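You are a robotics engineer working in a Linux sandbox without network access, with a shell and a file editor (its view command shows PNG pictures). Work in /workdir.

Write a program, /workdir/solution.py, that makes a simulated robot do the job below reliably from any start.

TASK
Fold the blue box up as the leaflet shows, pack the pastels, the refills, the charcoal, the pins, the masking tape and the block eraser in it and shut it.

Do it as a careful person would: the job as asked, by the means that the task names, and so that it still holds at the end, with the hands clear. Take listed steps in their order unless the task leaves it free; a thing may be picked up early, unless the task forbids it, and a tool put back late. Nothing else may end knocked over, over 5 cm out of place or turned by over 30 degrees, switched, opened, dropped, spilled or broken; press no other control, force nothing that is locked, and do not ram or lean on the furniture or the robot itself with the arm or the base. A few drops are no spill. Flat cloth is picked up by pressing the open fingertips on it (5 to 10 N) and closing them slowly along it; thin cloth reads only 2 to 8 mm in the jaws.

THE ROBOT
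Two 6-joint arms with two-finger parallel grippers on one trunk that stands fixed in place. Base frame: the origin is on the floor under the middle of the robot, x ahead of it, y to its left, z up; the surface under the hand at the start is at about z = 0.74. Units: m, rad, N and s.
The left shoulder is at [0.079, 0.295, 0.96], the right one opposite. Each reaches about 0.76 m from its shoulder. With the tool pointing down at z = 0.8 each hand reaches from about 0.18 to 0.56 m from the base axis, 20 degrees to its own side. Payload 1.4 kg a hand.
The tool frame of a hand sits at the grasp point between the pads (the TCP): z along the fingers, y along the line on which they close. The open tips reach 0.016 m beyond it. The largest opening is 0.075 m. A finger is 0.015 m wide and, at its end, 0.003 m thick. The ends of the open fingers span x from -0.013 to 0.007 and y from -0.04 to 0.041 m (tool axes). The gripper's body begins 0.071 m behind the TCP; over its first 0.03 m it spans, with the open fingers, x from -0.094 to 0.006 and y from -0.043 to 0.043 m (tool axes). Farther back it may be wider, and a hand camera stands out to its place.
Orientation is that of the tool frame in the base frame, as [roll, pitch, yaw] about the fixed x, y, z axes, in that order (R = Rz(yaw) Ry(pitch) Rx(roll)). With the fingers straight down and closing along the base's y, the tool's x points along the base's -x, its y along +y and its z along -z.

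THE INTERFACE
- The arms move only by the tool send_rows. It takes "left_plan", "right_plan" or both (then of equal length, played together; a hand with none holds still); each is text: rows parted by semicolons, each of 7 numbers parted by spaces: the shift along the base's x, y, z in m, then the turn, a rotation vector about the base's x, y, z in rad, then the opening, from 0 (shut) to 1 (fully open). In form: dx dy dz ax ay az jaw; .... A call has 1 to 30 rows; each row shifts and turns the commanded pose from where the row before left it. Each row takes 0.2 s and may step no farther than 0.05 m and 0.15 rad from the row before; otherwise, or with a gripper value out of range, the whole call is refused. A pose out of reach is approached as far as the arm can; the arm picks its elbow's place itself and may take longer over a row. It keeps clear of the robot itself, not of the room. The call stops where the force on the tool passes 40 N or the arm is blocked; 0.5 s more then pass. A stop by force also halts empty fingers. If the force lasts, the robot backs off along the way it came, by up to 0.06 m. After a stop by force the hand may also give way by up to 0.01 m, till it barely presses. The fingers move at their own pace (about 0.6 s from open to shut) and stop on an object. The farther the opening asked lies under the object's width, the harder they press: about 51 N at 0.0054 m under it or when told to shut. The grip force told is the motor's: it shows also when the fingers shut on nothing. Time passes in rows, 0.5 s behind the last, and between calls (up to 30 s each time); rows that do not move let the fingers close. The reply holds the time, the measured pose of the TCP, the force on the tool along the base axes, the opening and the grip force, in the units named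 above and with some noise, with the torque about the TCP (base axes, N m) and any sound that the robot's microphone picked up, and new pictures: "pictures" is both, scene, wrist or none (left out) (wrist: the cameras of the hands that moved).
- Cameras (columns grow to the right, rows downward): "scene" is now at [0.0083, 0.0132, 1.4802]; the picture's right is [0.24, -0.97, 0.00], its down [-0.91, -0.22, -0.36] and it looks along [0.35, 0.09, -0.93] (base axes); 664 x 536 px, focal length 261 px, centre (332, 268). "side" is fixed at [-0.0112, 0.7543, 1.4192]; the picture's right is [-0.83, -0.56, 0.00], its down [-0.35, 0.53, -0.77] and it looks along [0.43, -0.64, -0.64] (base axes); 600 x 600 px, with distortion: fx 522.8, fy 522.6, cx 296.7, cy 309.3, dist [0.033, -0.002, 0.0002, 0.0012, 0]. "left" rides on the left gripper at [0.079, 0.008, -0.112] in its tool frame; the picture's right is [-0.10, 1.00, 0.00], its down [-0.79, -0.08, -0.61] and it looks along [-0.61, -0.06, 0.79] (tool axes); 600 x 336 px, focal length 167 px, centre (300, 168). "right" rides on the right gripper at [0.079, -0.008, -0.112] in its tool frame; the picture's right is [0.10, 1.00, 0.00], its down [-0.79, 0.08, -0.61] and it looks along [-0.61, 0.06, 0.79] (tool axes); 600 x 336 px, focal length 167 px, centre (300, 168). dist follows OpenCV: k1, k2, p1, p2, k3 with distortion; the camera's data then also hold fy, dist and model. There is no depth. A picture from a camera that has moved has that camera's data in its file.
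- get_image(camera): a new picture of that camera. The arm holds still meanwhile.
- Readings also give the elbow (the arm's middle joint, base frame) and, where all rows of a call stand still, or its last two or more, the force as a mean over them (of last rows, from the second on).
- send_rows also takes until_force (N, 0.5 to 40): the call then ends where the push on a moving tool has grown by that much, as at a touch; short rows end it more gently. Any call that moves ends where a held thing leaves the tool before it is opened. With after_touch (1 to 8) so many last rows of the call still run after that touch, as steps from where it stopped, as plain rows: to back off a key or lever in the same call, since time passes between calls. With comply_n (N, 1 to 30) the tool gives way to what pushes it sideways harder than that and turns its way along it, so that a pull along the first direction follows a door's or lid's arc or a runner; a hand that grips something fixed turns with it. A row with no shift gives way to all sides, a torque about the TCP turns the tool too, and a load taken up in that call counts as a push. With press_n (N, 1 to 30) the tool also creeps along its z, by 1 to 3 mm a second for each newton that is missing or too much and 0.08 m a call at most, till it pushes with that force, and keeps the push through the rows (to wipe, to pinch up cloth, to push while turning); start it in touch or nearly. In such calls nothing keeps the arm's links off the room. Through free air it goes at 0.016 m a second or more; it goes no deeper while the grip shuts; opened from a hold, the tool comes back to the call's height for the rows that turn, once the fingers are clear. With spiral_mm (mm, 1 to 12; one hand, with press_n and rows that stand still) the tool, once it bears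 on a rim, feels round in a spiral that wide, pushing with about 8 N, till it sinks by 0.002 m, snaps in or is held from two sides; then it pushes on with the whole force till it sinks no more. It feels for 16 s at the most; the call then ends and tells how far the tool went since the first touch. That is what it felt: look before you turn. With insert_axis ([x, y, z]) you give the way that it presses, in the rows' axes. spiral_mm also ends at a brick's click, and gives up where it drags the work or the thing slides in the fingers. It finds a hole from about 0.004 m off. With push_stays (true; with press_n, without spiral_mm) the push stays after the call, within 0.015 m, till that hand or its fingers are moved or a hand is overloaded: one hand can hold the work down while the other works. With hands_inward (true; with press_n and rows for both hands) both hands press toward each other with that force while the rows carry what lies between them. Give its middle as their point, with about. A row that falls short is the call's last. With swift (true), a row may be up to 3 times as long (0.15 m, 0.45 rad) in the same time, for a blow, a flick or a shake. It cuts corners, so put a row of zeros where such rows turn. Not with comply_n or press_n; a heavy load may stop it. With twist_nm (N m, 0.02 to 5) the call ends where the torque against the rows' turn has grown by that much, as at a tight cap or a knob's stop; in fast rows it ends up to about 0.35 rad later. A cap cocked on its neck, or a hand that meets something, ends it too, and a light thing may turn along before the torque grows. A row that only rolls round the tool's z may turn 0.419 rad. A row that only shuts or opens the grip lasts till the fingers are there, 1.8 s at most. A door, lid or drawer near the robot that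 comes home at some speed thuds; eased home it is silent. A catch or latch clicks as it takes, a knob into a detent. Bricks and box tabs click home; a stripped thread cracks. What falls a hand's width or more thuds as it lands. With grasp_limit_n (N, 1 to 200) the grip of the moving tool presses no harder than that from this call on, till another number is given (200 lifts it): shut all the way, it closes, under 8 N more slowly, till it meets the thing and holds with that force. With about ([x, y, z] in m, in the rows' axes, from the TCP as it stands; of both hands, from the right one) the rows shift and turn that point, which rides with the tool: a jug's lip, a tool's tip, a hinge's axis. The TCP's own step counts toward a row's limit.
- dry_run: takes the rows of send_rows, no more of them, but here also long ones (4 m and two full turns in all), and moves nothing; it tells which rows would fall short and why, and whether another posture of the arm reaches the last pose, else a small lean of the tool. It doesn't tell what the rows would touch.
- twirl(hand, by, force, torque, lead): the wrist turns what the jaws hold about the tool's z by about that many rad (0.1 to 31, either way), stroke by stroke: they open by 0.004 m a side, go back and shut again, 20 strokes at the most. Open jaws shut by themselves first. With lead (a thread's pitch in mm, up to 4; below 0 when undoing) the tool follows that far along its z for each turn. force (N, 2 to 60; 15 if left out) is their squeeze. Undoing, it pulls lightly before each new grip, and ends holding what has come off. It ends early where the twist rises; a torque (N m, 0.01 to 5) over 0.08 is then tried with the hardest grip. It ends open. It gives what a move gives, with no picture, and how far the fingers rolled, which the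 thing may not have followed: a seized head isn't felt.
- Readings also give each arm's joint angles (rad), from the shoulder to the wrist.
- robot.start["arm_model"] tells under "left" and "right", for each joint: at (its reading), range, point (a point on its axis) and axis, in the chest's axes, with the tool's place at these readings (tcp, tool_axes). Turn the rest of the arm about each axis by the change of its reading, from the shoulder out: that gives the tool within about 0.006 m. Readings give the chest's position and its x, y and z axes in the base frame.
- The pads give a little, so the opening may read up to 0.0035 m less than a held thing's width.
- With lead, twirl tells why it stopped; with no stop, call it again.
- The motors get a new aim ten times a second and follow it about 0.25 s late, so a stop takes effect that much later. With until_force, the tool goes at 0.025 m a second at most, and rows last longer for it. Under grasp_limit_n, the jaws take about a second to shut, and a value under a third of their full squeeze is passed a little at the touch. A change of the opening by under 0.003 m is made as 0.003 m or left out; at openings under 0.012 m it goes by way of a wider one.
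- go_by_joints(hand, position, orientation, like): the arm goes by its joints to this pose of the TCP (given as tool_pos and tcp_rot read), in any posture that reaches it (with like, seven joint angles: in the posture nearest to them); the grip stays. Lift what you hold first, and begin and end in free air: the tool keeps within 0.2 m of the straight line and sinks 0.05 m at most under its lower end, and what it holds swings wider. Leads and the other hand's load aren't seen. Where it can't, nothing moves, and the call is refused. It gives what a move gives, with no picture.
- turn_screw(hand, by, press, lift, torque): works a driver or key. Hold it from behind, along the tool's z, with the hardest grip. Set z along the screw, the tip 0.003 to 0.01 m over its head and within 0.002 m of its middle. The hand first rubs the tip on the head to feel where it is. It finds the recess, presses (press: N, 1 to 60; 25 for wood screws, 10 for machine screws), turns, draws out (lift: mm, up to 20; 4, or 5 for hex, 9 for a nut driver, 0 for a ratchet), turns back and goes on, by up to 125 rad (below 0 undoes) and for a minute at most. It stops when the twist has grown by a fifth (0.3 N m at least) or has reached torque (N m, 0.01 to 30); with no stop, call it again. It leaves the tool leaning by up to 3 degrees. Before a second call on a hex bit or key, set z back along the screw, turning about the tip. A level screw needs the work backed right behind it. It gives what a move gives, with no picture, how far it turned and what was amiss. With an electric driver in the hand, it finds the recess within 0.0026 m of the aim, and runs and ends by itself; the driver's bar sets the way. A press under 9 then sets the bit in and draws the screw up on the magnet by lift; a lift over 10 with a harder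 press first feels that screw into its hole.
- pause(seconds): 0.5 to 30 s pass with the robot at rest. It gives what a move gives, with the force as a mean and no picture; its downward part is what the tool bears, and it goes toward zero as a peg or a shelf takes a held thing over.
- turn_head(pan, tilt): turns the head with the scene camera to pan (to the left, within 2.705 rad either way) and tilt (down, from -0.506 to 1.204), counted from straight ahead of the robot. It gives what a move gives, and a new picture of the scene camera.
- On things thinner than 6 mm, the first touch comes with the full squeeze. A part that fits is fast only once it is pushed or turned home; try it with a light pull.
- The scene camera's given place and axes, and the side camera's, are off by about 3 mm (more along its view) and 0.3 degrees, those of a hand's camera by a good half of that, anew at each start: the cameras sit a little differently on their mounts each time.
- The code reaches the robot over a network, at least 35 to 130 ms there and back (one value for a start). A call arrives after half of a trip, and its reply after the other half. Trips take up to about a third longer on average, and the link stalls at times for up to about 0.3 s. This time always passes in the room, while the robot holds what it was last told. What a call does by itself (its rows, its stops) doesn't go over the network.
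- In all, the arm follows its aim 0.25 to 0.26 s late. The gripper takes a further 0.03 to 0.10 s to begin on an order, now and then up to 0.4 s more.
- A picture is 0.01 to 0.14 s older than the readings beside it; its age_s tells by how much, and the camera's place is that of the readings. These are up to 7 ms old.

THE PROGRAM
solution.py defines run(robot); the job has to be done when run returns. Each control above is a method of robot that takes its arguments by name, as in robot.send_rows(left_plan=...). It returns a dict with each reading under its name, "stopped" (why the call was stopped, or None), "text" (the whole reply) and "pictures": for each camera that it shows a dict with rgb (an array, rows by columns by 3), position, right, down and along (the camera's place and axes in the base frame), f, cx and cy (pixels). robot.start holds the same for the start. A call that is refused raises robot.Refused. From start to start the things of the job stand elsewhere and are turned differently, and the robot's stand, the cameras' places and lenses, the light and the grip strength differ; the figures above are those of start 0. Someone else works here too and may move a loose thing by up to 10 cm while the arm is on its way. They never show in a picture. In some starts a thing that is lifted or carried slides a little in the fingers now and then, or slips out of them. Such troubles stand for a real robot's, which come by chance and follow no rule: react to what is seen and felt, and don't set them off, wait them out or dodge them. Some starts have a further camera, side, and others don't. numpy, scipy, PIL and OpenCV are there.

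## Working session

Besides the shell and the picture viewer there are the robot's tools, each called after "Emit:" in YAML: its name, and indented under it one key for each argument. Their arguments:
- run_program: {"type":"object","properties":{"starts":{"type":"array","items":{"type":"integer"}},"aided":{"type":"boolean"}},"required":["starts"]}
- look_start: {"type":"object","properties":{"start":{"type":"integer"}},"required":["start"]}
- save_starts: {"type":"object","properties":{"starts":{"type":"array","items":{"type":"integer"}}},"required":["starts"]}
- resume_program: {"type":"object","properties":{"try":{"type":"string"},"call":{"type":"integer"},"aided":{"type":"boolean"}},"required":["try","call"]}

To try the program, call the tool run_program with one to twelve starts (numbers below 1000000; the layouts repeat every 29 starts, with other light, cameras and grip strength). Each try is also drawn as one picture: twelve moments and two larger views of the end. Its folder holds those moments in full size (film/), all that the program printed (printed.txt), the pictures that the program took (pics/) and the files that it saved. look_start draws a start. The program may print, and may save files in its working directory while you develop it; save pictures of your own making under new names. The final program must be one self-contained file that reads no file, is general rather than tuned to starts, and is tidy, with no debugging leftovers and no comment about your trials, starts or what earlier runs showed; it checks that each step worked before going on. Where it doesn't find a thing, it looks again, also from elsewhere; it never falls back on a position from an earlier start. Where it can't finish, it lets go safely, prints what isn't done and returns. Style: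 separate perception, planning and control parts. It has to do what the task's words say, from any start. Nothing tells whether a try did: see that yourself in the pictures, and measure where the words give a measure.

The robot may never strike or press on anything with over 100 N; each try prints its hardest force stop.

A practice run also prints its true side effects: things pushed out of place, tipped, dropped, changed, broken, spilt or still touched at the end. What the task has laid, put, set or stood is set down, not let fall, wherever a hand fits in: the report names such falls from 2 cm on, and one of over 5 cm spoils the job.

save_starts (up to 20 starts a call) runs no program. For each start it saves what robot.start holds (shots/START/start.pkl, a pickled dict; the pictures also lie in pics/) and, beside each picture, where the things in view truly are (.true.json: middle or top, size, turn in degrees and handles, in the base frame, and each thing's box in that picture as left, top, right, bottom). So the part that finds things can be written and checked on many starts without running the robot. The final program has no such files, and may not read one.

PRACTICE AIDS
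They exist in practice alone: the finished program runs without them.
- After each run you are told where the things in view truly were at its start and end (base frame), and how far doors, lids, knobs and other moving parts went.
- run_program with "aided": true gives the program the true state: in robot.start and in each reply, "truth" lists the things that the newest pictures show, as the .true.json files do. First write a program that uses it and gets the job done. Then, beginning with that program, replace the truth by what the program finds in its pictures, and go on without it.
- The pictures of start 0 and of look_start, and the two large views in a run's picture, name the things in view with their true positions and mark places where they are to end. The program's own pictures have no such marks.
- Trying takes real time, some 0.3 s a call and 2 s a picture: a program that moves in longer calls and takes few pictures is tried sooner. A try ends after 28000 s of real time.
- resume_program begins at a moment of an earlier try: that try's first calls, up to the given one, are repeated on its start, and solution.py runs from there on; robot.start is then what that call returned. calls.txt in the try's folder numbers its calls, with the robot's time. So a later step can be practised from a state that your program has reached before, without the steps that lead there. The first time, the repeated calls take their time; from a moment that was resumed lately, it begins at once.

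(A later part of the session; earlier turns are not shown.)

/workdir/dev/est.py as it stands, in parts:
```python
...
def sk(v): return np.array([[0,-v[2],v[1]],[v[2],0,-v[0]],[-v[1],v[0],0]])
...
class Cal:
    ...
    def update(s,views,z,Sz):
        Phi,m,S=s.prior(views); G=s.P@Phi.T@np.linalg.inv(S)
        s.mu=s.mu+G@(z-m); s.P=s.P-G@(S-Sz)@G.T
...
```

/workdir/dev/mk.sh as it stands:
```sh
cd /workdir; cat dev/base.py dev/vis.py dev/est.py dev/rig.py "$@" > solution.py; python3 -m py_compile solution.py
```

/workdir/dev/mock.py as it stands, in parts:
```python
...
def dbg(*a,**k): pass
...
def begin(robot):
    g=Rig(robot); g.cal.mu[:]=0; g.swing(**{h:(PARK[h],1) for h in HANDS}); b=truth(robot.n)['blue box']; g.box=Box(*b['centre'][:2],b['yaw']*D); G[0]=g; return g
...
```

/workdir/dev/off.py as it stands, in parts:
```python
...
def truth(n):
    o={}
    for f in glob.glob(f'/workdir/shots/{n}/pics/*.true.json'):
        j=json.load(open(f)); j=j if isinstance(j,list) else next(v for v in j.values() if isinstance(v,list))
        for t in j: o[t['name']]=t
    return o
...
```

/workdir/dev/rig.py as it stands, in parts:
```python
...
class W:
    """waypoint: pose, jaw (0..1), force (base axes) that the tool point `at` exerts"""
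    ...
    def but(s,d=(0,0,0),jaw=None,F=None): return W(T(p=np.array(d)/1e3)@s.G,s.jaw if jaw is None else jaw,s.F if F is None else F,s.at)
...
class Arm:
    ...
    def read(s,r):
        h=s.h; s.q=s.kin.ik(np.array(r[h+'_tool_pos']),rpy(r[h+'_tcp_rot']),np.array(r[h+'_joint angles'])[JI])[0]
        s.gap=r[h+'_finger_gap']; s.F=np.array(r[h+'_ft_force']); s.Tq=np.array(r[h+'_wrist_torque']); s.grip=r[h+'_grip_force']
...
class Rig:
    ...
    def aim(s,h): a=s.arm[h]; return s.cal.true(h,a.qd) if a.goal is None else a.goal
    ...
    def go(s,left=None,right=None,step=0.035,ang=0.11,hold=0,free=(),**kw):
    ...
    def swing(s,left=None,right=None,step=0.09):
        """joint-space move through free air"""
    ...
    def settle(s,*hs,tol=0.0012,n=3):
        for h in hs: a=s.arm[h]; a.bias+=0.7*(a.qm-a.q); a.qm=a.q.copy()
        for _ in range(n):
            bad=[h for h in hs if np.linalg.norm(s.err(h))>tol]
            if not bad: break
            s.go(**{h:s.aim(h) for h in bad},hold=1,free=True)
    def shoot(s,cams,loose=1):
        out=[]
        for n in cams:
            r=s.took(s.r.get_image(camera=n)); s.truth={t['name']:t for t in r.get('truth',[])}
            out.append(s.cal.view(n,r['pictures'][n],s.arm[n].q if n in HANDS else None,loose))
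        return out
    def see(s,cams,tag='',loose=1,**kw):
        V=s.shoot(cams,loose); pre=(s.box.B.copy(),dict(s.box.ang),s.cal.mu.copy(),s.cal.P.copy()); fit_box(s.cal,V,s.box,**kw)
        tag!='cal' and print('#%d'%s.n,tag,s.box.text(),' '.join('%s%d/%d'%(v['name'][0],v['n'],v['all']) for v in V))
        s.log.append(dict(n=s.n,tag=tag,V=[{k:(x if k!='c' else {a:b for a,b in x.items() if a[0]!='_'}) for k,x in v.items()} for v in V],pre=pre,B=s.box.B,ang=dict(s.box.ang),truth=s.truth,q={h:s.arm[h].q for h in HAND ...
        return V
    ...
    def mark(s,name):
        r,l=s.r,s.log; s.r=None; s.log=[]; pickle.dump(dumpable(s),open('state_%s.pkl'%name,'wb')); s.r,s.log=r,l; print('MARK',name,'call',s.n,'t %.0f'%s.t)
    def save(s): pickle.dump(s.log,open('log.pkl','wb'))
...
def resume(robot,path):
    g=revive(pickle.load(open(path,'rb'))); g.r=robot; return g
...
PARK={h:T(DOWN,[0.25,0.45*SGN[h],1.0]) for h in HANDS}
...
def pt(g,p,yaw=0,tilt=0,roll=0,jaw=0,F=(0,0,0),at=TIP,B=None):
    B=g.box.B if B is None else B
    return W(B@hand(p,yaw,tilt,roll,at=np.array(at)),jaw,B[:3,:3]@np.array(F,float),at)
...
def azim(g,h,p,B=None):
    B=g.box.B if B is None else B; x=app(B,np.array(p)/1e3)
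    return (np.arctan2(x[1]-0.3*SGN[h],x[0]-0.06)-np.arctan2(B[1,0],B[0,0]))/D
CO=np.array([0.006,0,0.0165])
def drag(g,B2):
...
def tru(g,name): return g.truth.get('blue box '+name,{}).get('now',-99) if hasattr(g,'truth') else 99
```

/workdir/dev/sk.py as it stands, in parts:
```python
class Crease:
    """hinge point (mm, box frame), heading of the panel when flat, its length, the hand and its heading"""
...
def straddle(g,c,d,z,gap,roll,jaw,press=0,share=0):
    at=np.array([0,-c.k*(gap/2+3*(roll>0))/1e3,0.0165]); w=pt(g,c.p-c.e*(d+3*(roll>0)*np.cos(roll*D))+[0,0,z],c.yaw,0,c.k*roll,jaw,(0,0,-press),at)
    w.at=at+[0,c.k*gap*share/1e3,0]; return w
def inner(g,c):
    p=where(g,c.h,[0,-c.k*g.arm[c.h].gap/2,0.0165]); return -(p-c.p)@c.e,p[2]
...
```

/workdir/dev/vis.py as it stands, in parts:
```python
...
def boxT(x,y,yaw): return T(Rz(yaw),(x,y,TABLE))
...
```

```bash
cd /workdir; cat dev/off.py dev/mock.py dev/view.py; ls runs; ls start0 start0/pics; cat runs/020_start5/printed.txt | tail -40
```

```text
import json,glob,sys
for f in('base','vis','est','rig'): exec(open(f'/workdir/dev/{f}.py').read())
def start(n): return pickle.load(open(f'/workdir/shots/{n}/start.pkl','rb'))
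def truth(n):
    o={}
    for f in glob.glob(f'/workdir/shots/{n}/pics/*.true.json'):
        j=json.load(open(f)); j=j if isinstance(j,list) else next(v for v in j.values() if isinstance(v,list))
        for t in j: o[t['name']]=t
    return o
st=start(0); KIN={h:Kin(st['arm_model'][h],st['chest position'],st['chest axes']) for h in HANDS}
def feas(h,G):
    k=KIN[h]; q,e=k.ik(G[:3,3],G[:3,:3],k.seed(G),40)
    return e<5e-4 and q[2]>0.55 and (np.minimum(q-k.rng[:,0],k.rng[:,1]-q)>0.03).all()
_th=np.load('/workdir/tmp/sph.npy'); _S=_th[:52].reshape(13,4); _NJ=np.array([[0,0,1,0,0,0],[0,0,0,1,0,0],[0,0,.33,.67,0,0],[0,0,.67,.33,0,0],[0,0,0,0,1,0],[0,0,0,.5,.5,0]])
def balls(h,G,jaw):
    k=KIN[h]; q,e=k.ik(G[:3,3],G[:3,:3],k.seed(G),40); P=k.fk(q,True)[2]; L=_S[:,:3].copy(); L[:4,1]+=37.5*jaw*np.array([1,-1,1,-1])
    marg=min(np.minimum(q-k.rng[:,0],k.rng[:,1]-q).min(),q[2]-0.55) if e<5e-4 else -9
    return np.r_[app(G,L/1e3),_NJ@P]*1e3,np.r_[_S[:,3],_th[52:58]],marg
def clear(L,R):
    """(arm-arm mm, body mm left/right, joint margins)"""
    A,r,ml=balls('left',*L); B,_,mr=balls('right',*R)
    body=lambda C:(np.linalg.norm(np.maximum(np.c_[C[:,0]-170,C[:,2]-868],0),axis=1)-r).min()
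    return (np.linalg.norm(A[:,None]-B,axis=2)-r-r[:,None]).min(),body(A),body(B),ml,mr
# mock.py exp.py starts... : runs the plan with ideal arms, prints tight spots
exec(open('/workdir/dev/off.py').read())
import io,contextlib
PLAY=np.zeros(6); KP=KP*1e9; MOCK=True
def _grid(x,y,z): return np.array(np.meshgrid(x,y,z)).reshape(3,-1).T/1e3
HULL=np.r_[_grid(np.linspace(-94,6,5),np.linspace(-43,43,4),[-71,-101]),_grid([60,98],[-22,22],[-100,-135]),_grid([-79,-44,-9],[-35,0,35],[-130,-165])]
def hull_gap(G,box):
    P=app(inv(box.B)@G,HULL); F=frames(box.ang); best=(P[:,2].min()*1e3,'table')
    for n,(_,_,_,poly) in PANELS.items():
        Q=app(inv(F[n]),P)*1e3; lo=np.min(poly,0); hi=np.max(poly,0)
        d=np.linalg.norm(np.maximum(np.c_[lo-Q[:,:2],-Q[:,2]],np.c_[Q[:,:2]-hi,Q[:,2]-2.8]).clip(0),axis=1).min(); best=min(best,(d,n))
    return best
def balls_q(h,q,jaw):
    k=KIN[h]; p,R,P,_=k.fk(q,True); L=_S[:,:3].copy(); L[:4,1]+=37.5*jaw*np.array([1,-1,1,-1])
    m=np.minimum(q-k.rng[:,0],k.rng[:,1]-q); m[2]=q[2]-0.55
    return np.r_[app(T(R,p),L/1e3),_NJ@P]*1e3,np.r_[_S[:,3],_th[52:58]],(m.min(),'j%d'%m.argmin()),T(R,p)
_row=Arm.row
def row(s,qd,jaw,load=np.zeros(6)): s.tr=getattr(s,'tr',[])+[(qd,jaw)]; return _row(s,qd,jaw,load)
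Arm.row=row
def send(s,rows,hold=0,free=(),**kw):
    import traceback
    s.n+=1; n=max(len(r) for r in rows.values()); s.t+=0.2*(n+hold)+0.6
    fr=[f for f in traceback.extract_stack() if f.filename=='EXP']; loc='%s:%d'%(fr[-1].name,fr[-1].lineno) if fr else 'lib'
    for i in range(n):
        X={h:balls_q(h,*(s.arm[h].tr[i] if h in rows else (s.arm[h].q,s.arm[h].jaw))) for h in HANDS}; A,r=X['left'][:2]; B=X['right'][0]
        def note(k,v,lim,extra=''):
            if v<lim and v<TIGHT.get((loc,k),(9e9,))[0]: TIGHT[loc,k]=(v,extra)
        note('arms',(np.linalg.norm(A[:,None]-B,axis=2)-r-r[:,None]).min(),18)
        for h in rows:
            C=X[h][0]; note('body '+h[0],(np.linalg.norm(np.maximum(np.c_[C[:,0]-170,C[:,2]-868],0),axis=1)-r).min(),12); note('joint '+h[0],X[h][2][0]*100,4,X[h][2][1])
            if s.box: d,nm=hull_gap(X[h][3],s.box); note('hull '+h[0],d,6,nm)
    for h in rows: a=s.arm[h]; a.q=a.qd.copy(); a.gap=a.jaw*0.075; a.tr=[]
    return True
Rig.send=send; Rig.see=lambda s,*a,**k:[]; Rig.mark=Rig.save=Rig.took=lambda *a,**k:None
def dbg(*a,**k): pass
class Fake:
    def __getattr__(s,k): return lambda *a,**k:{}
def begin(robot):
    g=Rig(robot); g.cal.mu[:]=0; g.swing(**{h:(PARK[h],1) for h in HANDS}); b=truth(robot.n)['blue box']; g.box=Box(*b['centre'][:2],b['yaw']*D); G[0]=g; return g
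exec(compile('\n'.join(open(f).read() for f in sys.argv[1].split(',')),'EXP','exec'))
G=[0]
for n in map(int,sys.argv[2:]):
    TIGHT={}; r=Fake(); r.start=start(n); r.n=n; err=''
    with contextlib.redirect_stdout(io.StringIO()):
        try: run(r)
        except RuntimeError as e:
            import traceback; err=' FAIL %s @%s'%(e,['%s:%d'%(f.name,f.lineno) for f in traceback.extract_tb(e.__traceback__) if f.filename=='EXP'])
    print(n,'y%.0f t%.0f'%(truth(n)['blue box']['centre'][1]*1e3,G[0].t),'; '.join('%s %s %.0f%s'%(*k,v[0],v[1] and ' '+v[1]) for k,v in TIGHT.items()),err)
# view.py run cols scale sel...   (shows logged views cropped about the box)
import sys,os,glob
for f in('base','vis','est'): exec(open(f'/workdir/dev/{f}.py').read())
run=sorted(glob.glob('/workdir/runs/*'+sys.argv[1]+'*'))[-1]; cols=int(sys.argv[2]); size=int(sys.argv[3]); cams=sys.argv[4].split(','); sel=sys.argv[5:]
L=pickle.load(open(run+'/log.pkl','rb')); ims=[]
def want(r):
    if not sel: return True
    for s in sel:
        if s[0].isdigit():
            a,b=(s.split('-')+[s])[:2]
            if int(a)<=r['n']<=int(b): return True
        elif r['tag'].startswith(s): return True
for r in L:
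    if not want(r): continue
    for v in r['V']:
        if v['name'] not in cams: continue
        c=v['c']; M=inv(v['C'])@r['B']; sc=3
        im=draw(c,M,r['ang'],sc) if os.environ.get('O') else cv2.resize((255*(c['rgb'][...,::-1]/255.)**0.65).astype(np.uint8),None,fx=sc,fy=sc,interpolation=cv2.INTER_CUBIC)
        if v['name'] in HANDS: im=im[0:240*sc,120*sc:480*sc] if not os.environ.get('F') else im[:300*sc,75*sc:525*sc]
        else:
            ctr=np.array(eval(os.environ.get('C','0,30,30')))/1e3; Q=app(M,ctr); p=pix(c,Q); w=float(os.environ.get('W',0.22))*c['f']/Q[2]
            im=cv2.getRectSubPix(im,(int(2*w*sc),int(w*sc*4/3)),tuple(map(float,p*sc)))
        im=cv2.resize(im,(size,size*2//3),interpolation=cv2.INTER_AREA if im.shape[1]>size else cv2.INTER_CUBIC)
        cv2.putText(im,'%d %s'%(r['n'],r['tag']),(3,14),0,0.5,(0,0,255),1,cv2.LINE_AA); ims.append(im)
while len(ims)%cols: ims.append(0*ims[0])
cv2.imwrite('/workdir/tmp/a.png',np.vstack([np.hstack(ims[i:i+cols]) for i in range(0,len(ims),cols)])); print(run,len(ims))
003_start11
004_start15
004_start22
004_start6
005_start14
006_start22
007_start14
008_start14
009_start14
010_start14
011_start14
012_start8
013_start14
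014_start14
015_start14
016_start8
017_start8
018_start22
019_start22
020_start5
start0:
pics

start0/pics:
000_left.json
000_left.png
000_right.json
000_right.png
000_scene.json
000_scene.png
000_side.json
000_side.png
#4 blank 0.90 box 441.1 -104.6 6.0  s345/349
#22 drag box 400.8 -103.2 2.6  l267/343 r294/351
#31 drag box 393.4 -104.4 1.5  l269/344 r296/350
#40 drag box 386.9 -104.9 0.6  l260/344 r285/349
MARK canon call 40 t 41
#47 pinch |r -144,-27,-0.5 -82,-27,0.5 F-3,2,17 g61.9/15 |box 386,-107,741 y0 t0 
#49 rolled |r -105,-27,14.4 -87,-26,2.7 F-0,-1,9 g22.1/0 |box 382,-107,741 y0 t0 
#52 rest |box 382,-107,742 y0 t0 
#58 pinch |r -149,-28,-0.6 -83,-28,0.3 F-4,1,19 g66.4/8 |box 382,-107,741 y0 t0 left_side=1
#60 rolled |r -130,-28,32.4 -84,-28,1.4 F1,1,20 g55.2/0 |box 383,-106,741 y0 t0 left_side=20
#63 rest |box 383,-106,742 y0 t0 left_side=20
#67 pinch |r -145,-30,-1.4 -82,-29,0.1 F-3,1,19 g63.0/9 |box 383,-106,741 y0 t0 left_side=20
#69 rolled |r -124,-29,28.6 -85,-29,2.1 F-4,-2,7 g47.0/0 |box 388,-105,741 y0 t0 left_side=66
#72 rest |box 392,-104,741 y1 t0 left_side=32
#78 pinch |r -133,-27,-0.7 -85,-26,0.4 F-1,1,18 g47.6/9 |box 391,-104,741 y1 t0 left_side=32
#80 rolled |r -118,-26,21.9 -88,-25,1.9 F-1,1,15 g36.4/8 |box 394,-103,741 y1 t0 left_side=70
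#83 rest |box 394,-103,741 y1 t0 left_side=34
#85 end |box 394,-103,741 y1 t0 left_side=34
#93 pinch |r 77,-34,0.1 150,-34,-1.7 F6,1,18 g73.4/11 |box 394,-103,741 y1 t0 right_side=1 left_side=34
#95 rolled |r 77,-33,0.7 126,-33,33.5 F-1,1,16 g58.8/0 |box 390,-102,741 y1 t0 right_side=24 left_side=34
#98 rest |box 388,-102,741 y0 t0 right_side=24 left_side=34
#104 pinch |r 77,-37,0.3 139,-36,-1.6 F3,1,17 g62.4/7 |box 388,-102,741 y0 t0 right_side=25 left_side=34
#106 rolled |r 80,-35,0.9 115,-35,24.3 F4,-2,8 g42.3/1 |box 375,-99,742 y-1 t0 right_side=62 left_side=34
#109 rest |box 371,-99,741 y-1 t0 right_side=32
#115 pinch |r 79,-38,0.3 120,-38,-2.1 F-6,-3,17 g40.6/5 |box 372,-99,742 y-1 t0 right_side=33 left_side=34
#117 rolled |r 78,-36,1.5 107,-36,20.1 F0,-0,16 g34.2/12 |box 372,-99,741 y-1 t0 right_side=74 left_side=34
#120 rest |box 372,-100,742 y0 t0 right_side=36 front_wall=1
#126 pinch |r 79,-36,0.5 118,-37,-1.9 F4,1,16 g38.9/3 |box 373,-99,742 y0 t0 right_side=41 left_side=33
#128 rolled |r 80,-37,1.5 83,-37,2.9 F-0,3,11 g2.8/11 |box 373,-100,742 y0 t0 right_side=119 left_side=33
#130 end |box 378,-98,742 y1 t0 right_side=60 left_side=33
```

View /workdir/start0/pics/000_side.png

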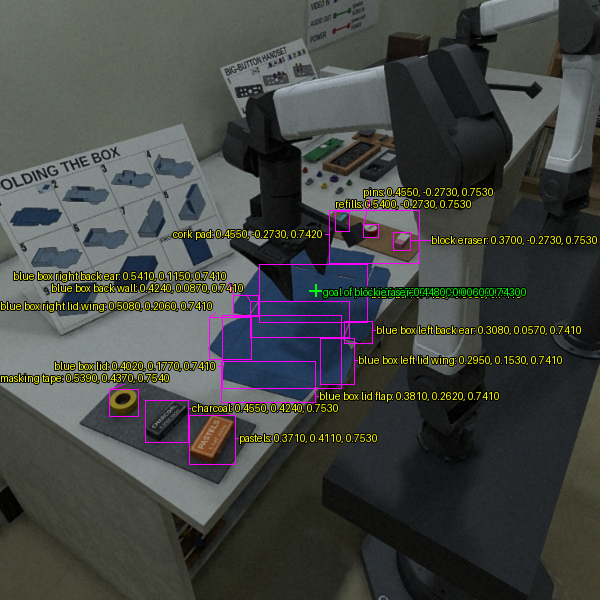

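```bash
cd /workdir; cat >> dev/sk.py <<'E'
def hold(g,h,p,F=14,tilt=20,yaw=None,first=True):
    yaw=azim(g,h,[*p,0]) if yaw is None else yaw; P=lambda z,F=0:pt(g,[*p,z],yaw,tilt,0,0.2,(0,0,-F),CO)
    (g.swing if first else g.go)(**{h:P(80)}); g.go(**{h:P(10)},hold=1); g.settle(h,n=1); g.go(**{h:P(2.8,F)},step=0.004)
def unhold(g,h,dz=80):
    w=W(g.aim(h),g.arm[h].jaw); g.go(**{h:[w.but((0,0,8)),w.but((0,0,dz))]})
def pinch(g,c,th=0,top=32,over=4):
    h=c.h; go=lambda w,**k:g.go(**{h:w},**k); reach=c.L*np.cos(th*D); d=min(22,74-8-reach); gap=min(75,d+reach+9)
    go([straddle(g,c,d,14,gap,-2,gap/75),straddle(g,c,d,7,gap,-2,gap/75)],hold=1); g.settle(h,n=2)
    go(straddle(g,c,d,2.8,gap,-2,gap/75,20,0.3),step=0.004)
    go(straddle(g,c,d,2.8,d+reach,-2,(d+reach-over)/75,18,0.3),hold=3); dbg(g,'pinch',[h],[h])
    up=c.L*np.sin(th*D); path=[]; g0=g.arm[h].gap*1e3 if not MOCK else d+reach; d0=d+reach
    for roll in np.arange(2,top+1,5):
        a=roll*D+np.arcsin(min((up+d*np.sin(roll*D))/c.L,0.75)); gap=d*np.cos(roll*D)+c.L*np.cos(a-roll*D)
        path.append(straddle(g,c,d,2.8,gap,roll,(gap-over-2*roll/top)/75,16))
    go(path,ang=0.09); dbg(g,'rolled',[h],[h])
    go([straddle(g,c,d,5,75,top,1),straddle(g,c,d,5,75,top,1),straddle(g,c,d,14,75,0,1)]); dbg(g,'rest',[],[h])
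def pad(g,c,x,z,jaw=0.5,F=(0,0,0),roll=0):
    return pt(g,c.p+c.e*x+[0,0,z],c.yaw,0,c.k*roll,jaw,F,[0,c.k*jaw*0.0375,0.0165])
def arc(g,c,th,jaw=1):
    a=th*D; r=c.L-13; bias=np.interp(th,[0,20,90,150],[0,4,5,0])
    if th<=90: return pad(g,c,c.L*np.cos(a)+1.4*np.sin(a)-bias,max(1.5,1.4+c.L*np.sin(a)-13),jaw)
    return pad(g,c,r*np.cos(a)+1.4*np.sin(a)-bias,1.4+r*np.sin(a)-1.4*np.cos(a),jaw)
E
cat > dev/e16.py <<'E'
MOCK=globals().get('MOCK',False)
def run(robot):
    if MOCK: g=begin(robot); drag(g,boxT(0.38,g.box.B[1,3],0))
    else: g=resume(robot,'/workdir/runs/020_start5/state_canon.pkl')
    try:
        hold(g,'left',(0,190))
        for c in(Crease('left side',(-96.4,-30),180,47,'right',90),Crease('right side',(96.4,-40),0,47,'right',90)):
            g.go(right=straddle(g,c,18,70,75,0,1)); th=0
            for i in range(3):
                pinch(g,c,th); th=tru(g,c.name) if not MOCK else 20
                if th>15: break
            else: return
            g.go(right=[pad(g,c,c.L+5,14,1),pad(g,c,c.L+5,4,1)]); 
            for a,b in((10,60),(70,120),(130,150),(160,170),(178,178)):
                g.go(right=[arc(g,c,t) for t in np.arange(a,b+1,10)],hold=1); dbg(g,'arc%d'%b,['right'],['right'])
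            g.go(right=[arc(g,c,t) for t in(150,120,90)]+[pad(g,c,20,65,1)]); dbg(g,'end',[],['right','scene'])
        g.mark('walls')
    finally: g.save()
E
python3 dev/mock.py dev/sk.py,dev/e16.py 5 && bash dev/mk.sh dev/sk.py dev/e16.py
```

```text
5 y-107 t57  
```

Emit:
resume_program:
  try: "020_start5"
  call: 40
  aided: true

```text
start 5: the program ran to its end; ended at 82 s after 35 calls; force stops 0; side effects: postbox lid is still touched; picture: runs/021_start5/film.png
truly, at the start (base frame, m): blue box middle [0.441, -0.107, 0.741], turned 6.0 degrees; pastels middle [0.598, 0.316, 0.753], turned 93.0 degrees; blue box inside top [0.441, -0.105, 0.743], turned 6.0 degrees; refills middle [0.484, -0.518, 0.753], turned 32.0 degrees; charcoal middle [0.513, 0.318, 0.753], turned 83.0 degrees; pins middle [0.444, -0.443, 0.753], turned 22.0 degrees; masking tape middle [0.428, 0.32, 0.754], turned 92.0 degrees; block eraser middle [0.404, -0.368, 0.753], turned 31.0 degrees; cork pad middle [0.444, -0.443, 0.742], turned 28.0 degrees; felt pad middle [0.513, 0.318, 0.742], turned 89.0 degrees; square button middle [0.58, -0.585, 0.748], turned -90.0 degrees; rocker button middle [0.58, -0.53, 0.748], turned -90.0 degrees; blue box lid flap middle [0.413, 0.17, 0.741], turned to 0.0 degrees (shut 90.0, open 0.0); handset back shell middle [0.553, -0.74, 0.75], turned -90.0 degrees; big round button middle [0.63, -0.585, 0.748], turned -90.0 degrees; square button middle [0.63, -0.53, 0.748], turned -90.0 degrees
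truly, at the end (base frame, m): blue box middle [0.387, -0.107, 0.742], turned 0.0 degrees; pastels middle [0.598, 0.316, 0.753], turned 93.0 degrees; blue box inside top [0.387, -0.105, 0.743], turned 0.0 degrees; refills middle [0.484, -0.518, 0.753], turned 32.0 degrees; charcoal middle [0.513, 0.318, 0.753], turned 83.0 degrees; pins middle [0.444, -0.443, 0.753], turned 22.0 degrees; masking tape middle [0.428, 0.32, 0.754], turned 92.0 degrees; block eraser middle [0.404, -0.368, 0.753], turned 31.0 degrees; blue box lid middle [0.386, 0.083, 0.741], turned to 0.0 degrees (shut 90.0, open 0.0); blue box left side middle [0.267, -0.108, 0.742], turned to 0.1 degrees (shut 90.0, open 0.0); blue box left front ear middle [0.268, -0.208, 0.742], turned to 0.1 degrees (shut 90.0, open 0.0); blue box lid flap middle [0.385, 0.171, 0.741], turned to 0.2 degrees (shut 90.0, open 0.0); blue box back wall middle [0.386, -0.009, 0.741], turned to -0.0 degrees (shut 90.0, open 0.0); blue box left lid wing middle [0.276, 0.086, 0.742], turned to 0.2 degrees (shut 90.0, open 0.0); blue box right lid wing middle [0.496, 0.087, 0.741], turned to 0.1 degrees (shut 90.0, open 0.0); blue box left back ear middle [0.266, -0.01, 0.742], turned to 0.0 degrees (shut 90.0, open 0.0)
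truly, parts that move: blue box lid flap turns from 90 (shut) to 0 (open) degrees: 0 at the start, 0 to 0.2 on the way, 0.2 at the end; blue box left front ear turns from 90 (shut) to 0 (open) degrees: -0 at the start, -0 to 0.1 on the way, 0.1 at the end; blue box inner wall turns from 90 (shut) to 0 (open) degrees: 0 at the start, 0 to 0 on the way, 0 at the end; blue box wall top turns from 90 (shut) to 0 (open) degrees: -0 at the start, -0 to 0.2 on the way, 0.2 at the end; blue box front wall turns from 90 (shut) to 0 (open) degrees: -0 at the start, -0 to 0.1 on the way, 0.1 at the end; blue box left side turns from 90 (shut) to 0 (open) degrees: 0 at the start, 0 to 0.1 on the way, 0.1 at the end; blue box lid turns from 90 (shut) to 0 (open) degrees: 0 at the start, 0 to 0.1 on the way, 0 at the end; blue box back wall turns from 90 (shut) to 0 (open) degrees: -0 at the start, -0 to -0 on the way, -0 at the end
#51 pinch |r -146,-29,-1.4 -84,-29,0.1 F-3,-1,16 g61.9/0 |box 387,-107,741 y0 t0 
#53 rolled |r -131,-29,32.8 -82,-29,2.1 F-3,-1,13 g57.7/0 |box 387,-107,741 y0 t0 
#55 rest |box 387,-107,742 y0 t0 
#61 pinch |r -146,-27,-0.2 -84,-27,0.6 F-2,-1,14 g61.6/0 |box 387,-107,741 y0 t0 
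#63 rolled |r -130,-28,32.8 -81,-27,2.0 F-3,0,12 g57.7/0 |box 387,-107,741 y0 t0 
#65 rest |box 387,-107,742 y0 t0 
#71 pinch |r -145,-28,-0.4 -84,-27,0.6 F-4,-1,15 g61.9/0 |box 387,-107,741 y0 t0 
#73 rolled |r -127,-27,32.2 -81,-27,2.5 F-7,-2,8 g54.9/0 |box 387,-107,741 y0 t0 
#75 rest |box 387,-107,742 y0 t0
```

```bash
cd /workdir; python3 - <<'E'
s=open('dev/sk.py').read()
a=s.index('def pinch('); b=s.index('def pad(')
s=s[:a]+'''def pinch(g,c,th=0,top=32,over=3):
    h=c.h; go=lambda w,**k:g.go(**{h:w},**k); reach=c.L*np.cos(th*D); d=min(30,75-6-reach); gap=min(75,d+reach+6)
    go([straddle(g,c,d,14,gap,-2,gap/75),straddle(g,c,d,7,gap,-2,gap/75)],hold=1); g.settle(h,n=2)
    go(straddle(g,c,d,2.8,gap,-2,gap/75,20,0.3),step=0.004)
    go(straddle(g,c,d-3,2.8,gap-6,-2,0,20,0.3),hold=4,grasp_limit_n=12); dbg(g,'pinch',[h],[h])
    if not MOCK: d,z=inner(g,c); g0=g.arm[h].gap*1e3
    else: g0=d+reach
    up=c.L*np.sin(th*D); path=[]; G=lambda roll:d*np.cos(roll*D)+c.L*np.cos(np.arcsin(min((up+d*np.sin(roll*D))/c.L,0.75)))
    for roll in np.arange(2,top+1,5):
        gap=g0+G(roll)-G(0); path.append(straddle(g,c,d-2*roll/top,2.8,gap,roll,(gap-over-4*roll/top)/75,16))
    go(path,ang=0.09,grasp_limit_n=200); dbg(g,'rolled',[h],[h])
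    go([straddle(g,c,d,5,75,top,1),straddle(g,c,d,5,75,top,1),straddle(g,c,d,14,75,0,1)]); dbg(g,'rest',[],[h])
'''+s[b:]
open('dev/sk.py','w').write(s)
E
bash dev/mk.sh dev/sk.py dev/e16.py
```

```text
(no output)
```

Emit:
resume_program:
  try: "020_start5"
  call: 40
  aided: true

```text
start 5: the program ran to its end; ended at 82 s after 34 calls; force stops 0; side effects: postbox lid is still touched; picture: runs/022_start5/film.png
truly, at the start (base frame, m): blue box middle [0.441, -0.107, 0.741], turned 6.0 degrees; pastels middle [0.598, 0.316, 0.753], turned 93.0 degrees; blue box inside top [0.441, -0.105, 0.743], turned 6.0 degrees; refills middle [0.484, -0.518, 0.753], turned 32.0 degrees; charcoal middle [0.513, 0.318, 0.753], turned 83.0 degrees; pins middle [0.444, -0.443, 0.753], turned 22.0 degrees; masking tape middle [0.428, 0.32, 0.754], turned 92.0 degrees; block eraser middle [0.404, -0.368, 0.753], turned 31.0 degrees; cork pad middle [0.444, -0.443, 0.742], turned 28.0 degrees; felt pad middle [0.513, 0.318, 0.742], turned 89.0 degrees; square button middle [0.58, -0.585, 0.748], turned -90.0 degrees; rocker button middle [0.58, -0.53, 0.748], turned -90.0 degrees; blue box lid flap middle [0.413, 0.17, 0.741], turned to 0.0 degrees (shut 90.0, open 0.0); handset back shell middle [0.553, -0.74, 0.75], turned -90.0 degrees; big round button middle [0.63, -0.585, 0.748], turned -90.0 degrees; square button middle [0.63, -0.53, 0.748], turned -90.0 degrees
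truly, at the end (base frame, m): blue box middle [0.39, -0.107, 0.741], turned 1.0 degrees; pastels middle [0.598, 0.316, 0.753], turned 93.0 degrees; blue box inside top [0.39, -0.105, 0.743], turned 1.0 degrees; refills middle [0.484, -0.518, 0.753], turned 32.0 degrees; charcoal middle [0.513, 0.318, 0.753], turned 83.0 degrees; pins middle [0.444, -0.443, 0.753], turned 22.0 degrees; masking tape middle [0.428, 0.32, 0.754], turned 92.0 degrees; block eraser middle [0.404, -0.368, 0.753], turned 31.0 degrees; blue box lid middle [0.387, 0.083, 0.741], turned to 0.0 degrees (shut 90.0, open 0.0); blue box left side middle [0.27, -0.109, 0.746], turned to 10.2 degrees (shut 90.0, open 0.0); blue box left front ear middle [0.271, -0.208, 0.746], turned to 0.2 degrees (shut 90.0, open 0.0); blue box lid flap middle [0.386, 0.171, 0.742], turned to 0.2 degrees (shut 90.0, open 0.0); blue box back wall middle [0.388, -0.009, 0.741], turned to -0.0 degrees (shut 90.0, open 0.0); blue box left lid wing middle [0.277, 0.085, 0.742], turned to 0.2 degrees (shut 90.0, open 0.0); blue box right lid wing middle [0.497, 0.088, 0.742], turned to 0.1 degrees (shut 90.0, open 0.0); blue box left back ear middle [0.269, -0.011, 0.746], turned to 0.0 degrees (shut 90.0, open 0.0)
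truly, parts that move: blue box lid flap turns from 90 (shut) to 0 (open) degrees: 0 at the start, 0 to 0.2 on the way, 0.2 at the end; blue box front wall turns from 90 (shut) to 0 (open) degrees: 0 at the start, 0 to 0.4 on the way, 0.4 at the end; blue box lid turns from 90 (shut) to 0 (open) degrees: 0 at the start, 0 to 0 on the way, 0 at the end; blue box wall top turns from 90 (shut) to 0 (open) degrees: 0.2 at the start, 0.2 to 0.2 on the way, 0.2 at the end; blue box left lid wing turns from 90 (shut) to 0 (open) degrees: 0.1 at the start, 0.1 to 0.2 on the way, 0.2 at the end; blue box left front ear turns from 90 (shut) to 0 (open) degrees: 0.1 at the start, 0.1 to 0.2 on the way, 0.2 at the end; blue box inner wall turns from 90 (shut) to 0 (open) degrees: 0 at the start, 0 to 0 on the way, 0 at the end; blue box left side turns from 90 (shut) to 0 (open) degrees: 0.1 at the start, 0.1 to 10.2 on the way, 10.2 at the end
#51 pinch |r -144,-25,-1.7 -81,-26,0.6 F-2,-1,15 g63.3/14 |box 387,-107,741 y0 t0 
#53 rolled |r -129,-26,29.5 -84,-25,2.4 F-0,1,13 g52.1/0 |box 388,-107,741 y0 t0 left_side=2
#55 rest |box 388,-107,741 y0 t0 left_side=2
#60 pinch |r -143,-28,-1.9 -83,-28,0.4 F0,0,12 g60.5/9 |box 388,-107,741 y0 t0 left_side=2
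#62 rolled |r -130,-28,28.4 -87,-28,2.1 F-2,-1,11 g50.1/0 |box 389,-107,741 y1 t0 left_side=8
#64 rest |box 389,-107,741 y1 t0 left_side=8
#70 pinch |r -145,-27,-2.1 -83,-27,0.2 F3,-1,14 g61.9/11 |box 389,-107,741 y1 t0 left_side=8
#72 rolled |r -129,-28,28.7 -86,-27,2.2 F-3,-0,11 g51.0/0 |box 390,-107,741 y1 t0 left_side=10
#74 rest |box 390,-107,741 y1 t0 left_side=10
```

```bash
cd /workdir; python3 - <<'E'
s=open('dev/sk.py').read()
a=s.index('def pinch('); b=s.index('def pad(')
s=s[:a]+'''TN={'near':'left side','far':'right side','front':'front wall','top':'wall top','inner':'inner wall','back':'back wall','lid':'lid','flap':'lid flap'}
for _n,_m in(('near','left'),('far','right')): TN.update({_n+'_fear':_m+' front ear',_n+'_bear':_m+' back ear',_n+'_wing':_m+' lid wing'})
def sync(g,cams,tag='cal',move=0.005):
    if MOCK: return
    g.shoot(['scene'])
    for n,m in TN.items():
        t=g.truth.get('blue box '+m)
        if t: g.box.ang[n]=t['now']
    g.see(cams,tag,move=move,reaches=(10,5,2))
def pinch(g,c,th=0,top=40,n=5,close=3.1,P=20,first=3.1):
    h=c.h; go=lambda w,**k:g.go(**{h:w},**k); reach=c.L*np.cos(th*D); d=min(30,75-6-reach); gap=min(75,d+reach+6)
    go([straddle(g,c,d,14,gap,-2,gap/75),straddle(g,c,d,7,gap,-2,gap/75)],hold=1); g.settle(h,n=2)
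    go(straddle(g,c,d,2.8,gap,-2,gap/75,P,0.3),step=0.004)
    go(straddle(g,c,d-3,2.8,gap-6,-2,0,P,0.3),hold=4,grasp_limit_n=12); dbg(g,'pinch',[h],[h])
    if not MOCK: d,z=inner(g,c); g0=g.arm[h].gap*1e3
    else: g0=d+reach
    path=[]
    for i in range(1,n+1):
        roll=top*i/n; gap=g0-first-close*(i-1); di=gap*np.cos(roll*D)-np.sqrt(c.L**2-min(gap*np.sin(roll*D)+c.L*np.sin(th*D),c.L-5)**2)
        path.append(straddle(g,c,np.clip(di,3,d),2.8,gap,roll,(gap-1.5)/75,P))
    go(path,ang=0.149,grasp_limit_n=200); dbg(g,'rolled',[h],[h])
    go([straddle(g,c,d,5,75,top,1),straddle(g,c,d,5,75,top,1),straddle(g,c,d,14,75,0,1)]); dbg(g,'rest',[],[h])
'''+s[b:]
open('dev/sk.py','w').write(s)
E
cat > dev/e17.py <<'E'
MOCK=globals().get('MOCK',False)
def run(robot):
    if MOCK: g=begin(robot); drag(g,boxT(0.38,g.box.B[1,3],0))
    else: g=resume(robot,'/workdir/runs/020_start5/state_canon.pkl')
    try:
        g.swing(left=PARK['left']); last='right'
        for c,kw in((Crease('left side',(-96.4,-30),180,47,'right',90),dict()),(Crease('right side',(96.4,-40),0,47,'right',90),dict(P=28)),
                 (Crease('inner wall',(0,-127.9),-90,44.7,'right',0),dict(n=7,close=2.2)),
                 (Crease('left lid wing',(-92,200),180,39,'left',-90),dict()),(Crease('right lid wing',(92,200),0,39,'left',-90),dict(P=28)),(Crease('lid flap',(0,259.2),90,38.3,'left',0),dict(n=7,close=2.2))):
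            if c.h!=last: g.swing(**{last:PARK[last]}); last=c.h
            g.swing(**{c.h:straddle(g,c,18,80,75,0,1)}); sync(g,[c.h]); print(c.name,kw)
            pinch(g,c,0,**kw); g.go(**{c.h:straddle(g,c,18,80,75,0,1)})
    finally: g.save()
E
python3 dev/mock.py dev/sk.py,dev/e17.py 5 && bash dev/mk.sh dev/sk.py dev/e17.py
```

```text
5 y-107 t100  
```

Emit:
resume_program:
  try: "020_start5"
  call: 40
  aided: true

```text
start 5: the program crashed; ended at 124 s after 66 calls; force stops 1, the hardest at 40 N; side effects: postbox lid is still touched; postbox right dust is still touched; picture: runs/023_start5/film.png
truly, at the start (base frame, m): blue box middle [0.441, -0.107, 0.741], turned 6.0 degrees; pastels middle [0.598, 0.316, 0.753], turned 93.0 degrees; blue box inside top [0.441, -0.105, 0.743], turned 6.0 degrees; refills middle [0.484, -0.518, 0.753], turned 32.0 degrees; charcoal middle [0.513, 0.318, 0.753], turned 83.0 degrees; pins middle [0.444, -0.443, 0.753], turned 22.0 degrees; masking tape middle [0.428, 0.32, 0.754], turned 92.0 degrees; block eraser middle [0.404, -0.368, 0.753], turned 31.0 degrees; cork pad middle [0.444, -0.443, 0.742], turned 28.0 degrees; felt pad middle [0.513, 0.318, 0.742], turned 89.0 degrees; square button middle [0.58, -0.585, 0.748], turned -90.0 degrees; rocker button middle [0.58, -0.53, 0.748], turned -90.0 degrees; blue box lid flap middle [0.413, 0.17, 0.741], turned to 0.0 degrees (shut 90.0, open 0.0); handset back shell middle [0.553, -0.74, 0.75], turned -90.0 degrees; big round button middle [0.63, -0.585, 0.748], turned -90.0 degrees; square button middle [0.63, -0.53, 0.748], turned -90.0 degrees
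truly, at the end (base frame, m): blue box middle [0.387, -0.095, 0.742], turned 0.0 degrees; pastels middle [0.598, 0.316, 0.753], turned 93.0 degrees; blue box inside top [0.387, -0.093, 0.743], turned 0.0 degrees; refills middle [0.484, -0.518, 0.753], turned 32.0 degrees; charcoal middle [0.513, 0.318, 0.753], turned 83.0 degrees; pins middle [0.444, -0.443, 0.753], turned 22.0 degrees; masking tape middle [0.428, 0.32, 0.754], turned 92.0 degrees; block eraser middle [0.404, -0.368, 0.753], turned 31.0 degrees; blue box right lid wing middle [0.499, 0.097, 0.742], turned to 0.7 degrees (shut 90.0, open 0.0); blue box lid middle [0.389, 0.095, 0.741], turned to 0.2 degrees (shut 90.0, open 0.0); blue box right back ear middle [0.508, 0.001, 0.742], turned to 0.1 degrees (shut 90.0, open 0.0); blue box lid flap middle [0.389, 0.183, 0.742], turned to 0.2 degrees (shut 90.0, open 0.0); blue box back wall middle [0.388, 0.003, 0.742], turned to -0.1 degrees (shut 90.0, open 0.0); blue box right side middle [0.508, -0.096, 0.742], turned to 0.2 degrees (shut 90.0, open 0.0); blue box left lid wing middle [0.279, 0.099, 0.742], turned to 0.8 degrees (shut 90.0, open 0.0); felt pad middle [0.513, 0.318, 0.742], turned 89.0 degrees
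truly, parts that move: blue box lid flap turns from 90 (shut) to 0 (open) degrees: 0 at the start, 0 to 0.2 on the way, 0.2 at the end; blue box front wall turns from 90 (shut) to 0 (open) degrees: 0 at the start, -0.7 to 1.1 on the way, -0.5 at the end; blue box lid turns from 90 (shut) to 0 (open) degrees: 0 at the start, 0 to 0.2 on the way, 0.2 at the end; blue box wall top turns from 90 (shut) to 0 (open) degrees: 0.2 at the start, 0.2 to 2.5 on the way, 2.5 at the end; blue box left lid wing turns from 90 (shut) to 0 (open) degrees: 0.1 at the start, 0 to 0.8 on the way, 0.8 at the end; blue box left front ear turns from 90 (shut) to 0 (open) degrees: 0.1 at the start, 0.1 to 0.8 on the way, 0.6 at the end; blue box inner wall turns from 90 (shut) to 0 (open) degrees: 0 at the start, -1.2 to 0 on the way, -1.2 at the end; blue box left side turns from 90 (shut) to 0 (open) degrees: 0.1 at the start, 0.1 to 0.5 on the way, 0.5 at the end
left side {}
#50 pinch |r -145,-27,-1.9 -80,-27,0.4 F-3,-1,18 g65.0/12 |box 386,-107,741 y0 t0 
#52 rolled |r -122,-26,30.0 -85,-25,1.2 F5,3,20 g47.3/0 |box 388,-106,741 y0 t0 left_front_ear=1
#54 rest |box 389,-106,742 y0 t0 left_front_ear=1
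right side {'P': 28}
#64 pinch |r 75,-39,-2.9 144,-39,-6.5 F-2,1,28 g68.9/8 |box 391,-106,741 y1 t0 
#66 rolled |r 73,-41,-7.6 116,-40,23.6 F-6,-2,29 g53.5/0 |box 388,-105,741 y1 t0 right_front_ear=1 front_wall=1
#68 rest |box 385,-105,742 y0 t0 right_front_ear=1 front_wall=1
inner wall {'n': 7, 'close': 2.2}
#78 pinch |r -1,-109,0.1 -1,-175,-2.0 F2,-1,22 g65.5/18 |box 385,-107,742 y0 t0 right_front_ear=1
#80 rolled |r -1,-118,1.2 -1,-154,30.1 F-1,-2,17 g46.5/0 |box 385,-101,742 y0 t0 wall_top=2 inner_wall=-1
#82 rest |box 387,-94,742 y0 t0 inner_wall=-1 wall_top=2
left lid wing {}
#93 pinch |l -69,198,-0.1 -133,199,-2.2 F1,-4,13 g63.6/10 |box 385,-94,742 y0 t0 
#95 rolled |l -72,197,0.8 -108,198,28.9 F2,-2,17 g45.6/0 |box 386,-95,742 y0 t0 left_lid_wing=1
#97 rest |box 386,-95,742 y0 t0 left_lid_wing=1
right lid wing {'P': 28}
   STOP 106 stopped in row 3 (left hand): the force on the tool passed its limit at 40 N (the readings []
Traceback (most recent call last):
  File "solution.py", line 490, in run
    pinch(g,c,0,**kw); g.go(**{c.h:straddle(g,c,18,80,75,0,1)})
    ~~~~~^^^^^^^^^^^^
  File "solution.py", line 464, in pinch
    go(straddle(g,c,d-3,2.8,gap-6,-2,0,P,0.3),hold=4,grasp_limit_n=12); dbg(g,'pinch',[h],[h])
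    ~~^^^^^^^^^^^^^^^^^^^^^^^^^^^^^^^^^^^^^^^^^^^^^^^^^^^^^^^^^^^^^^^^
  File "solution.py", line 461, in <lambda>
    h=c.h; go=lambda w,**k:g.go(**{h:w},**k); reach=c.L*np.cos(th*D); d=min(30,75-6-reach); gap=min(75,d+reach+6)
                           ~~~~^^^^^^^^^^^^^
  File "solution.py", line 310, in go
    return s.send(rows,hold,free,**kw)
           ~~~~~~^^^^^^^^^^^^^^^^^^^^^
  File "solution.py", line 323, in send
    raise Stop(r['stopped'] or short)
<run_path>.Stop: stopped in row 3 (left hand): the force on the tool passed its limit at 40 N (the readings are from after the stop); the commanded pose is now the measured one
```

```bash
cd /workdir; for r in 014 015 016 017 018 019; do echo "== $r"; grep -v '^ *File\|^ *\^\|Traceback' runs/${r}_*/printed.txt | cut -c1-150 | tail -22; done; cat dev/e12.py
```

```text
== 014
{'stopped': None, 'left hand would fall short': 'row 2, 4, 6 (row 2: the arm would meet the other arm; short by 0.082 m and 0.0 rad; another posture o
left hand would fall short: row 1, 3 (row 1: the arm would meet the other arm; short by 0.041 m and 0.0 rad; no clear posture reaches the last pose fr
== 015
581 7877
== 016
#4 blank 0.94 box 391.8 -67.2 -10.0  [('sc', 347, 347, 349)]
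#7 cal box 391.8 -67.2 -10.0  [('le', 280, 280, 321), ('ri', 249, 250, 300)]
#10 cal box 391.8 -67.2 -10.0  [('le', 215, 216, 277), ('ri', 218, 220, 294)]
#13 cal box 391.8 -67.2 -10.0  [('le', 174, 176, 198), ('ri', 186, 186, 203)]
   STOP 18 stopped in row 3 (right hand): the force on the tool passed its limit at 43 N (the reading []
   STOP 19 stopped in row 4 (right hand): the force on the tool passed its limit at 47 N (the reading []
   STOP 20 stopped in row 3 (right hand): the force on the tool passed its limit at 58 N (the reading []
left [   0.1576 -109.3742  -45.4207   -7.5517   -7.6627   -0.178 ] [0.4813 3.7588 1.3534 0.6557 0.1059 0.1993] [1.1075 8.7222 4.3842 1.3835 0.2576 0.5
right [ -12.0383 -118.1214   -2.8693  -11.5371   -7.2367    0.9097] [0.6664 3.145  1.5861 0.4737 0.1516 0.133 ] [1.2863 8.3069 4.5653 1.8514 0.3949 0.
== 017
#4 blank 0.94 box 391.8 -67.2 -10.0  s347/349
#22 drag box 389.2 -70.2 -6.2  l280/347 r273/350
#31 drag box 389.5 -70.5 -4.0  l282/348 r274/351
#40 drag box 390.0 -70.0 -3.2  l283/348 r273/349
MARK canon call 40 t 38
   STOP 46  ['row 1 (row 1: the arm would meet the other arm; short by 0.005 m and 0.017 rad)']
[ -15.2615 -245.4476  -74.9627  -10.0917   -3.8872   -4.1977]
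    g.go(left=H(2.8,20),right=F(-149,0,(0,0,-5)),step=0.004,hold=1); dbg(g,'down',HANDS,['right']); z0=where(g,'right',at)[2]
    ~~~~^^^^^^^^^^^^^^^^^^^^^^^^^^^^^^^^^^^^^^^^^^^^^^^^^^^^^^^^^^^
    return s.send(rows,hold,free,**kw)
           ~~~~~~^^^^^^^^^^^^^^^^^^^^^
    raise Stop(r['stopped'] or short)
<run_path>.Stop: ['row 1 (row 1: the arm would meet the other arm; short by 0.005 m and 0.017 rad)']
== 018
#58 push |r -140,-46,1.4 -66,-45,10.1 F-6,-5,4 g74.9/1 |box 436,-14,741 y-5 t0 wall_top=1
#60 arc10 |r -129,-43,9.8 -55,-42,20.4 F0,1,-4 g74.9/0 |box 437,-15,741 y-5 t0 left_side=1 wall_top=1
#62 arc25 |r -124,-41,19.0 -50,-39,30.4 F0,0,-4 g74.9/0 |box 437,-15,741 y-5 t0 left_side=1 wall_top=1
#64 arc45 |r -121,-43,30.8 -46,-42,40.5 F-1,0,-3 g74.9/0 |box 437,-15,741 y-5 t0 left_side=1 wall_top=1
#66 arc60 |r -114,-44,36.7 -40,-43,45.9 F-3,-5,1 g74.9/0 |box 437,-15,741 y-5 t0 left_side=1 wall_top=1
#68 rel |box 438,-16,741 y-5 t0 left_side=1
#71 fold75 |r -108,-36,38.3 F-4,-3,1 g0.0/38 |box 438,-16,741 y-5 t0 left_side=1
#73 rel |box 438,-16,741 y-5 t0 left_side=1
#75 fold90 |r -99,-38,38.5 F-5,-3,2 g0.0/39 |box 438,-16,741 y-5 t0 left_side=1
#77 rel |box 438,-16,741 y-5 t0 left_side=1
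#79 wait |box 438,-16,741 y-5 t0 left_side=1
#81 fold105 |r -89,-37,36.9 F-3,-2,1 g0.0/38 |box 438,-16,741 y-5 t0 left_side=1 wall_top=1
#83 rel |box 438,-16,741 y-5 t0 left_side=1
#85 fold120 |r -80,-37,35.0 F0,-0,3 g0.0/38 |box 438,-16,741 y-5 t0 left_side=1 wall_top=1
#87 rel |box 438,-16,741 y-5 t0 left_side=1
#89 fold135 |r -72,-35,27.9 F-4,-3,2 g0.0/38 |box 438,-16,741 y-5 t0 left_side=1 wall_top=1
#91 rel |box 438,-16,741 y-5 t0 left_side=1
#93 fold150 |r -66,-36,22.4 F-4,-4,2 g0.0/38 |box 438,-16,741 y-5 t0 left_side=1 wall_top=1
#95 rel |box 438,-16,741 y-5 t0 left_side=1
#97 fold165 |r -65,-37,10.8 F-4,-4,3 g0.0/38 |box 439,-16,741 y-5 t0 left_side=1 wall_top=1
#99 rel |box 439,-17,741 y-5 t0 left_side=1
#101 wait |box 439,-17,741 y-5 t0 left_side=1
== 019
#4 blank 0.95 box 438.8 -15.3 -5.3  s345/347
#23 push7 |r -140,-46,1.2 -65,-46,8.0 F-10,-4,4 g74.9/0 |box 436,-14,741 y-5 t0 
#25 arc10 |r -131,-47,10.6 -56,-46,19.4 F2,3,-3 g74.9/0 |box 437,-16,741 y-4 t0 
#30 push11 |r -131,-54,2.5 -56,-52,10.7 F-12,-7,2 g74.9/0 |box 441,-20,741 y-2 t0 left_side=1
#32 arc10 |r -129,-55,10.3 -54,-53,19.2 F-7,-2,-7 g74.9/0 |box 442,-21,741 y-1 t0 left_side=9
#34 arc25 |r -98,-40,22.9 -25,-39,40.2 F-1,1,-3 g74.9/0 |box 442,-22,741 y-1 t0 
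#36 arc45 |r -110,-43,33.7 -36,-41,44.6 F1,1,-4 g74.9/0 |box 442,-22,741 y-1 t0 
#38 arc60 |r -105,-42,40.2 -31,-41,49.6 F-4,-5,1 g74.9/0 |box 442,-22,741 y-1 t0 
#40 rel |box 442,-22,741 y-1 t0 
import re
def run(robot):
    g=Rig(robot); rng=np.random.default_rng(0); out=[]
    g.swing(left=(hand([360,200,830],-30,10),1),right=(hand([360,-200,830],30,10),1))
    f=lambda rows:'; '.join(' '.join('%.5f'%x for x in r) for r in rows)
    S=np.array([[0,0,0,.02],[-.02,0,-.05,.04],[-.045,0,-.1,.055],[-.044,0,-.16,.04],[.079,0,-.115,.025]])
    def dist(A,B): return (np.linalg.norm(app(A,S[:,:3])[:,None]-app(B,S[:,:3]),axis=2)-S[:,3]-S[:,3,None]).min()
    def ok(h,G):
        k=g.kin[h]; q,e=k.ik(G[:3,3],G[:3,:3],k.seed(G),25); return q if e<5e-4 and q[2]>0.5 and (np.minimum(q-k.rng[:,0],k.rng[:,1]-q)>0.05).all() else None
    def mk(h,z): s=SGN[h]; return hand([z[0],s*z[1],z[2]],-s*z[3],z[4],s*z[5])
    P0={h:T(g.kin[h].fk(g.arm[h].qc)[1],g.kin[h].fk(g.arm[h].qc)[0]) for h in HANDS}; t0=time.time()
    while time.time()-t0<420:
        body=rng.random()<0.25; rows={h:[] for h in HANDS}; rec=[]; cur=dict(P0); jaw={h:float(rng.choice([0,1])) for h in HANDS}
        Z0={h:np.array([rng.uniform(300,470),0,rng.uniform(745,880),rng.uniform(-40,130),rng.uniform(-15,45),rng.uniform(-40,40)]) for h in HANDS}; yc=rng.uniform(-130,80)
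        for it in range(40):
            if len(rec)>=14: break
            Z={h:Z0[h]+rng.normal(size=6)*[25,0,20,10,8,8] for h in HANDS}; G={}; A={}
            if body:
                Z['left'][:2]=rng.uniform(170,300),yc+160; Z['right']=np.array([360,260,830,0,10,0.])
                for h in HANDS: G[h]=mk(h,Z[h]); A[h]=T(p=[0.06*(h=='left'),0,0])@G[h]
            else:
                want=rng.uniform(0,0.07)
                for d in range(200,-60,-4):
                    for h in HANDS: Z[h][1]=SGN[h]*yc+d; G[h]=mk(h,Z[h])
                    if dist(G['left'],G['right'])<want: break
                for h in HANDS: A[h]=T(p=[0,0.04*SGN[h],0])@G[h]
            Q={h:ok(h,G[h]) for h in HANDS}
            if any(q is None for q in Q.values()):
                if it>3 and not rec: break
                continue
            for h in HANDS:
                for W in(A[h],G[h]): rows[h].append(np.r_[W[:3,3]-cur[h][:3,3],logR(W[:3,:3]@cur[h][:3,:3].T),jaw[h]]); cur[h]=W
            rec.append(Q)
        if not rec: continue
        try: r=robot.dry_run(**{h+'_plan':f(rows[h]) for h in HANDS})
        except robot.Refused as e: continue
        out.append((body,rec,jaw,r['text']))
    pickle.dump(out,open('guard.pkl','wb')); print(len(out),sum(len(o[1]) for o in out))
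```

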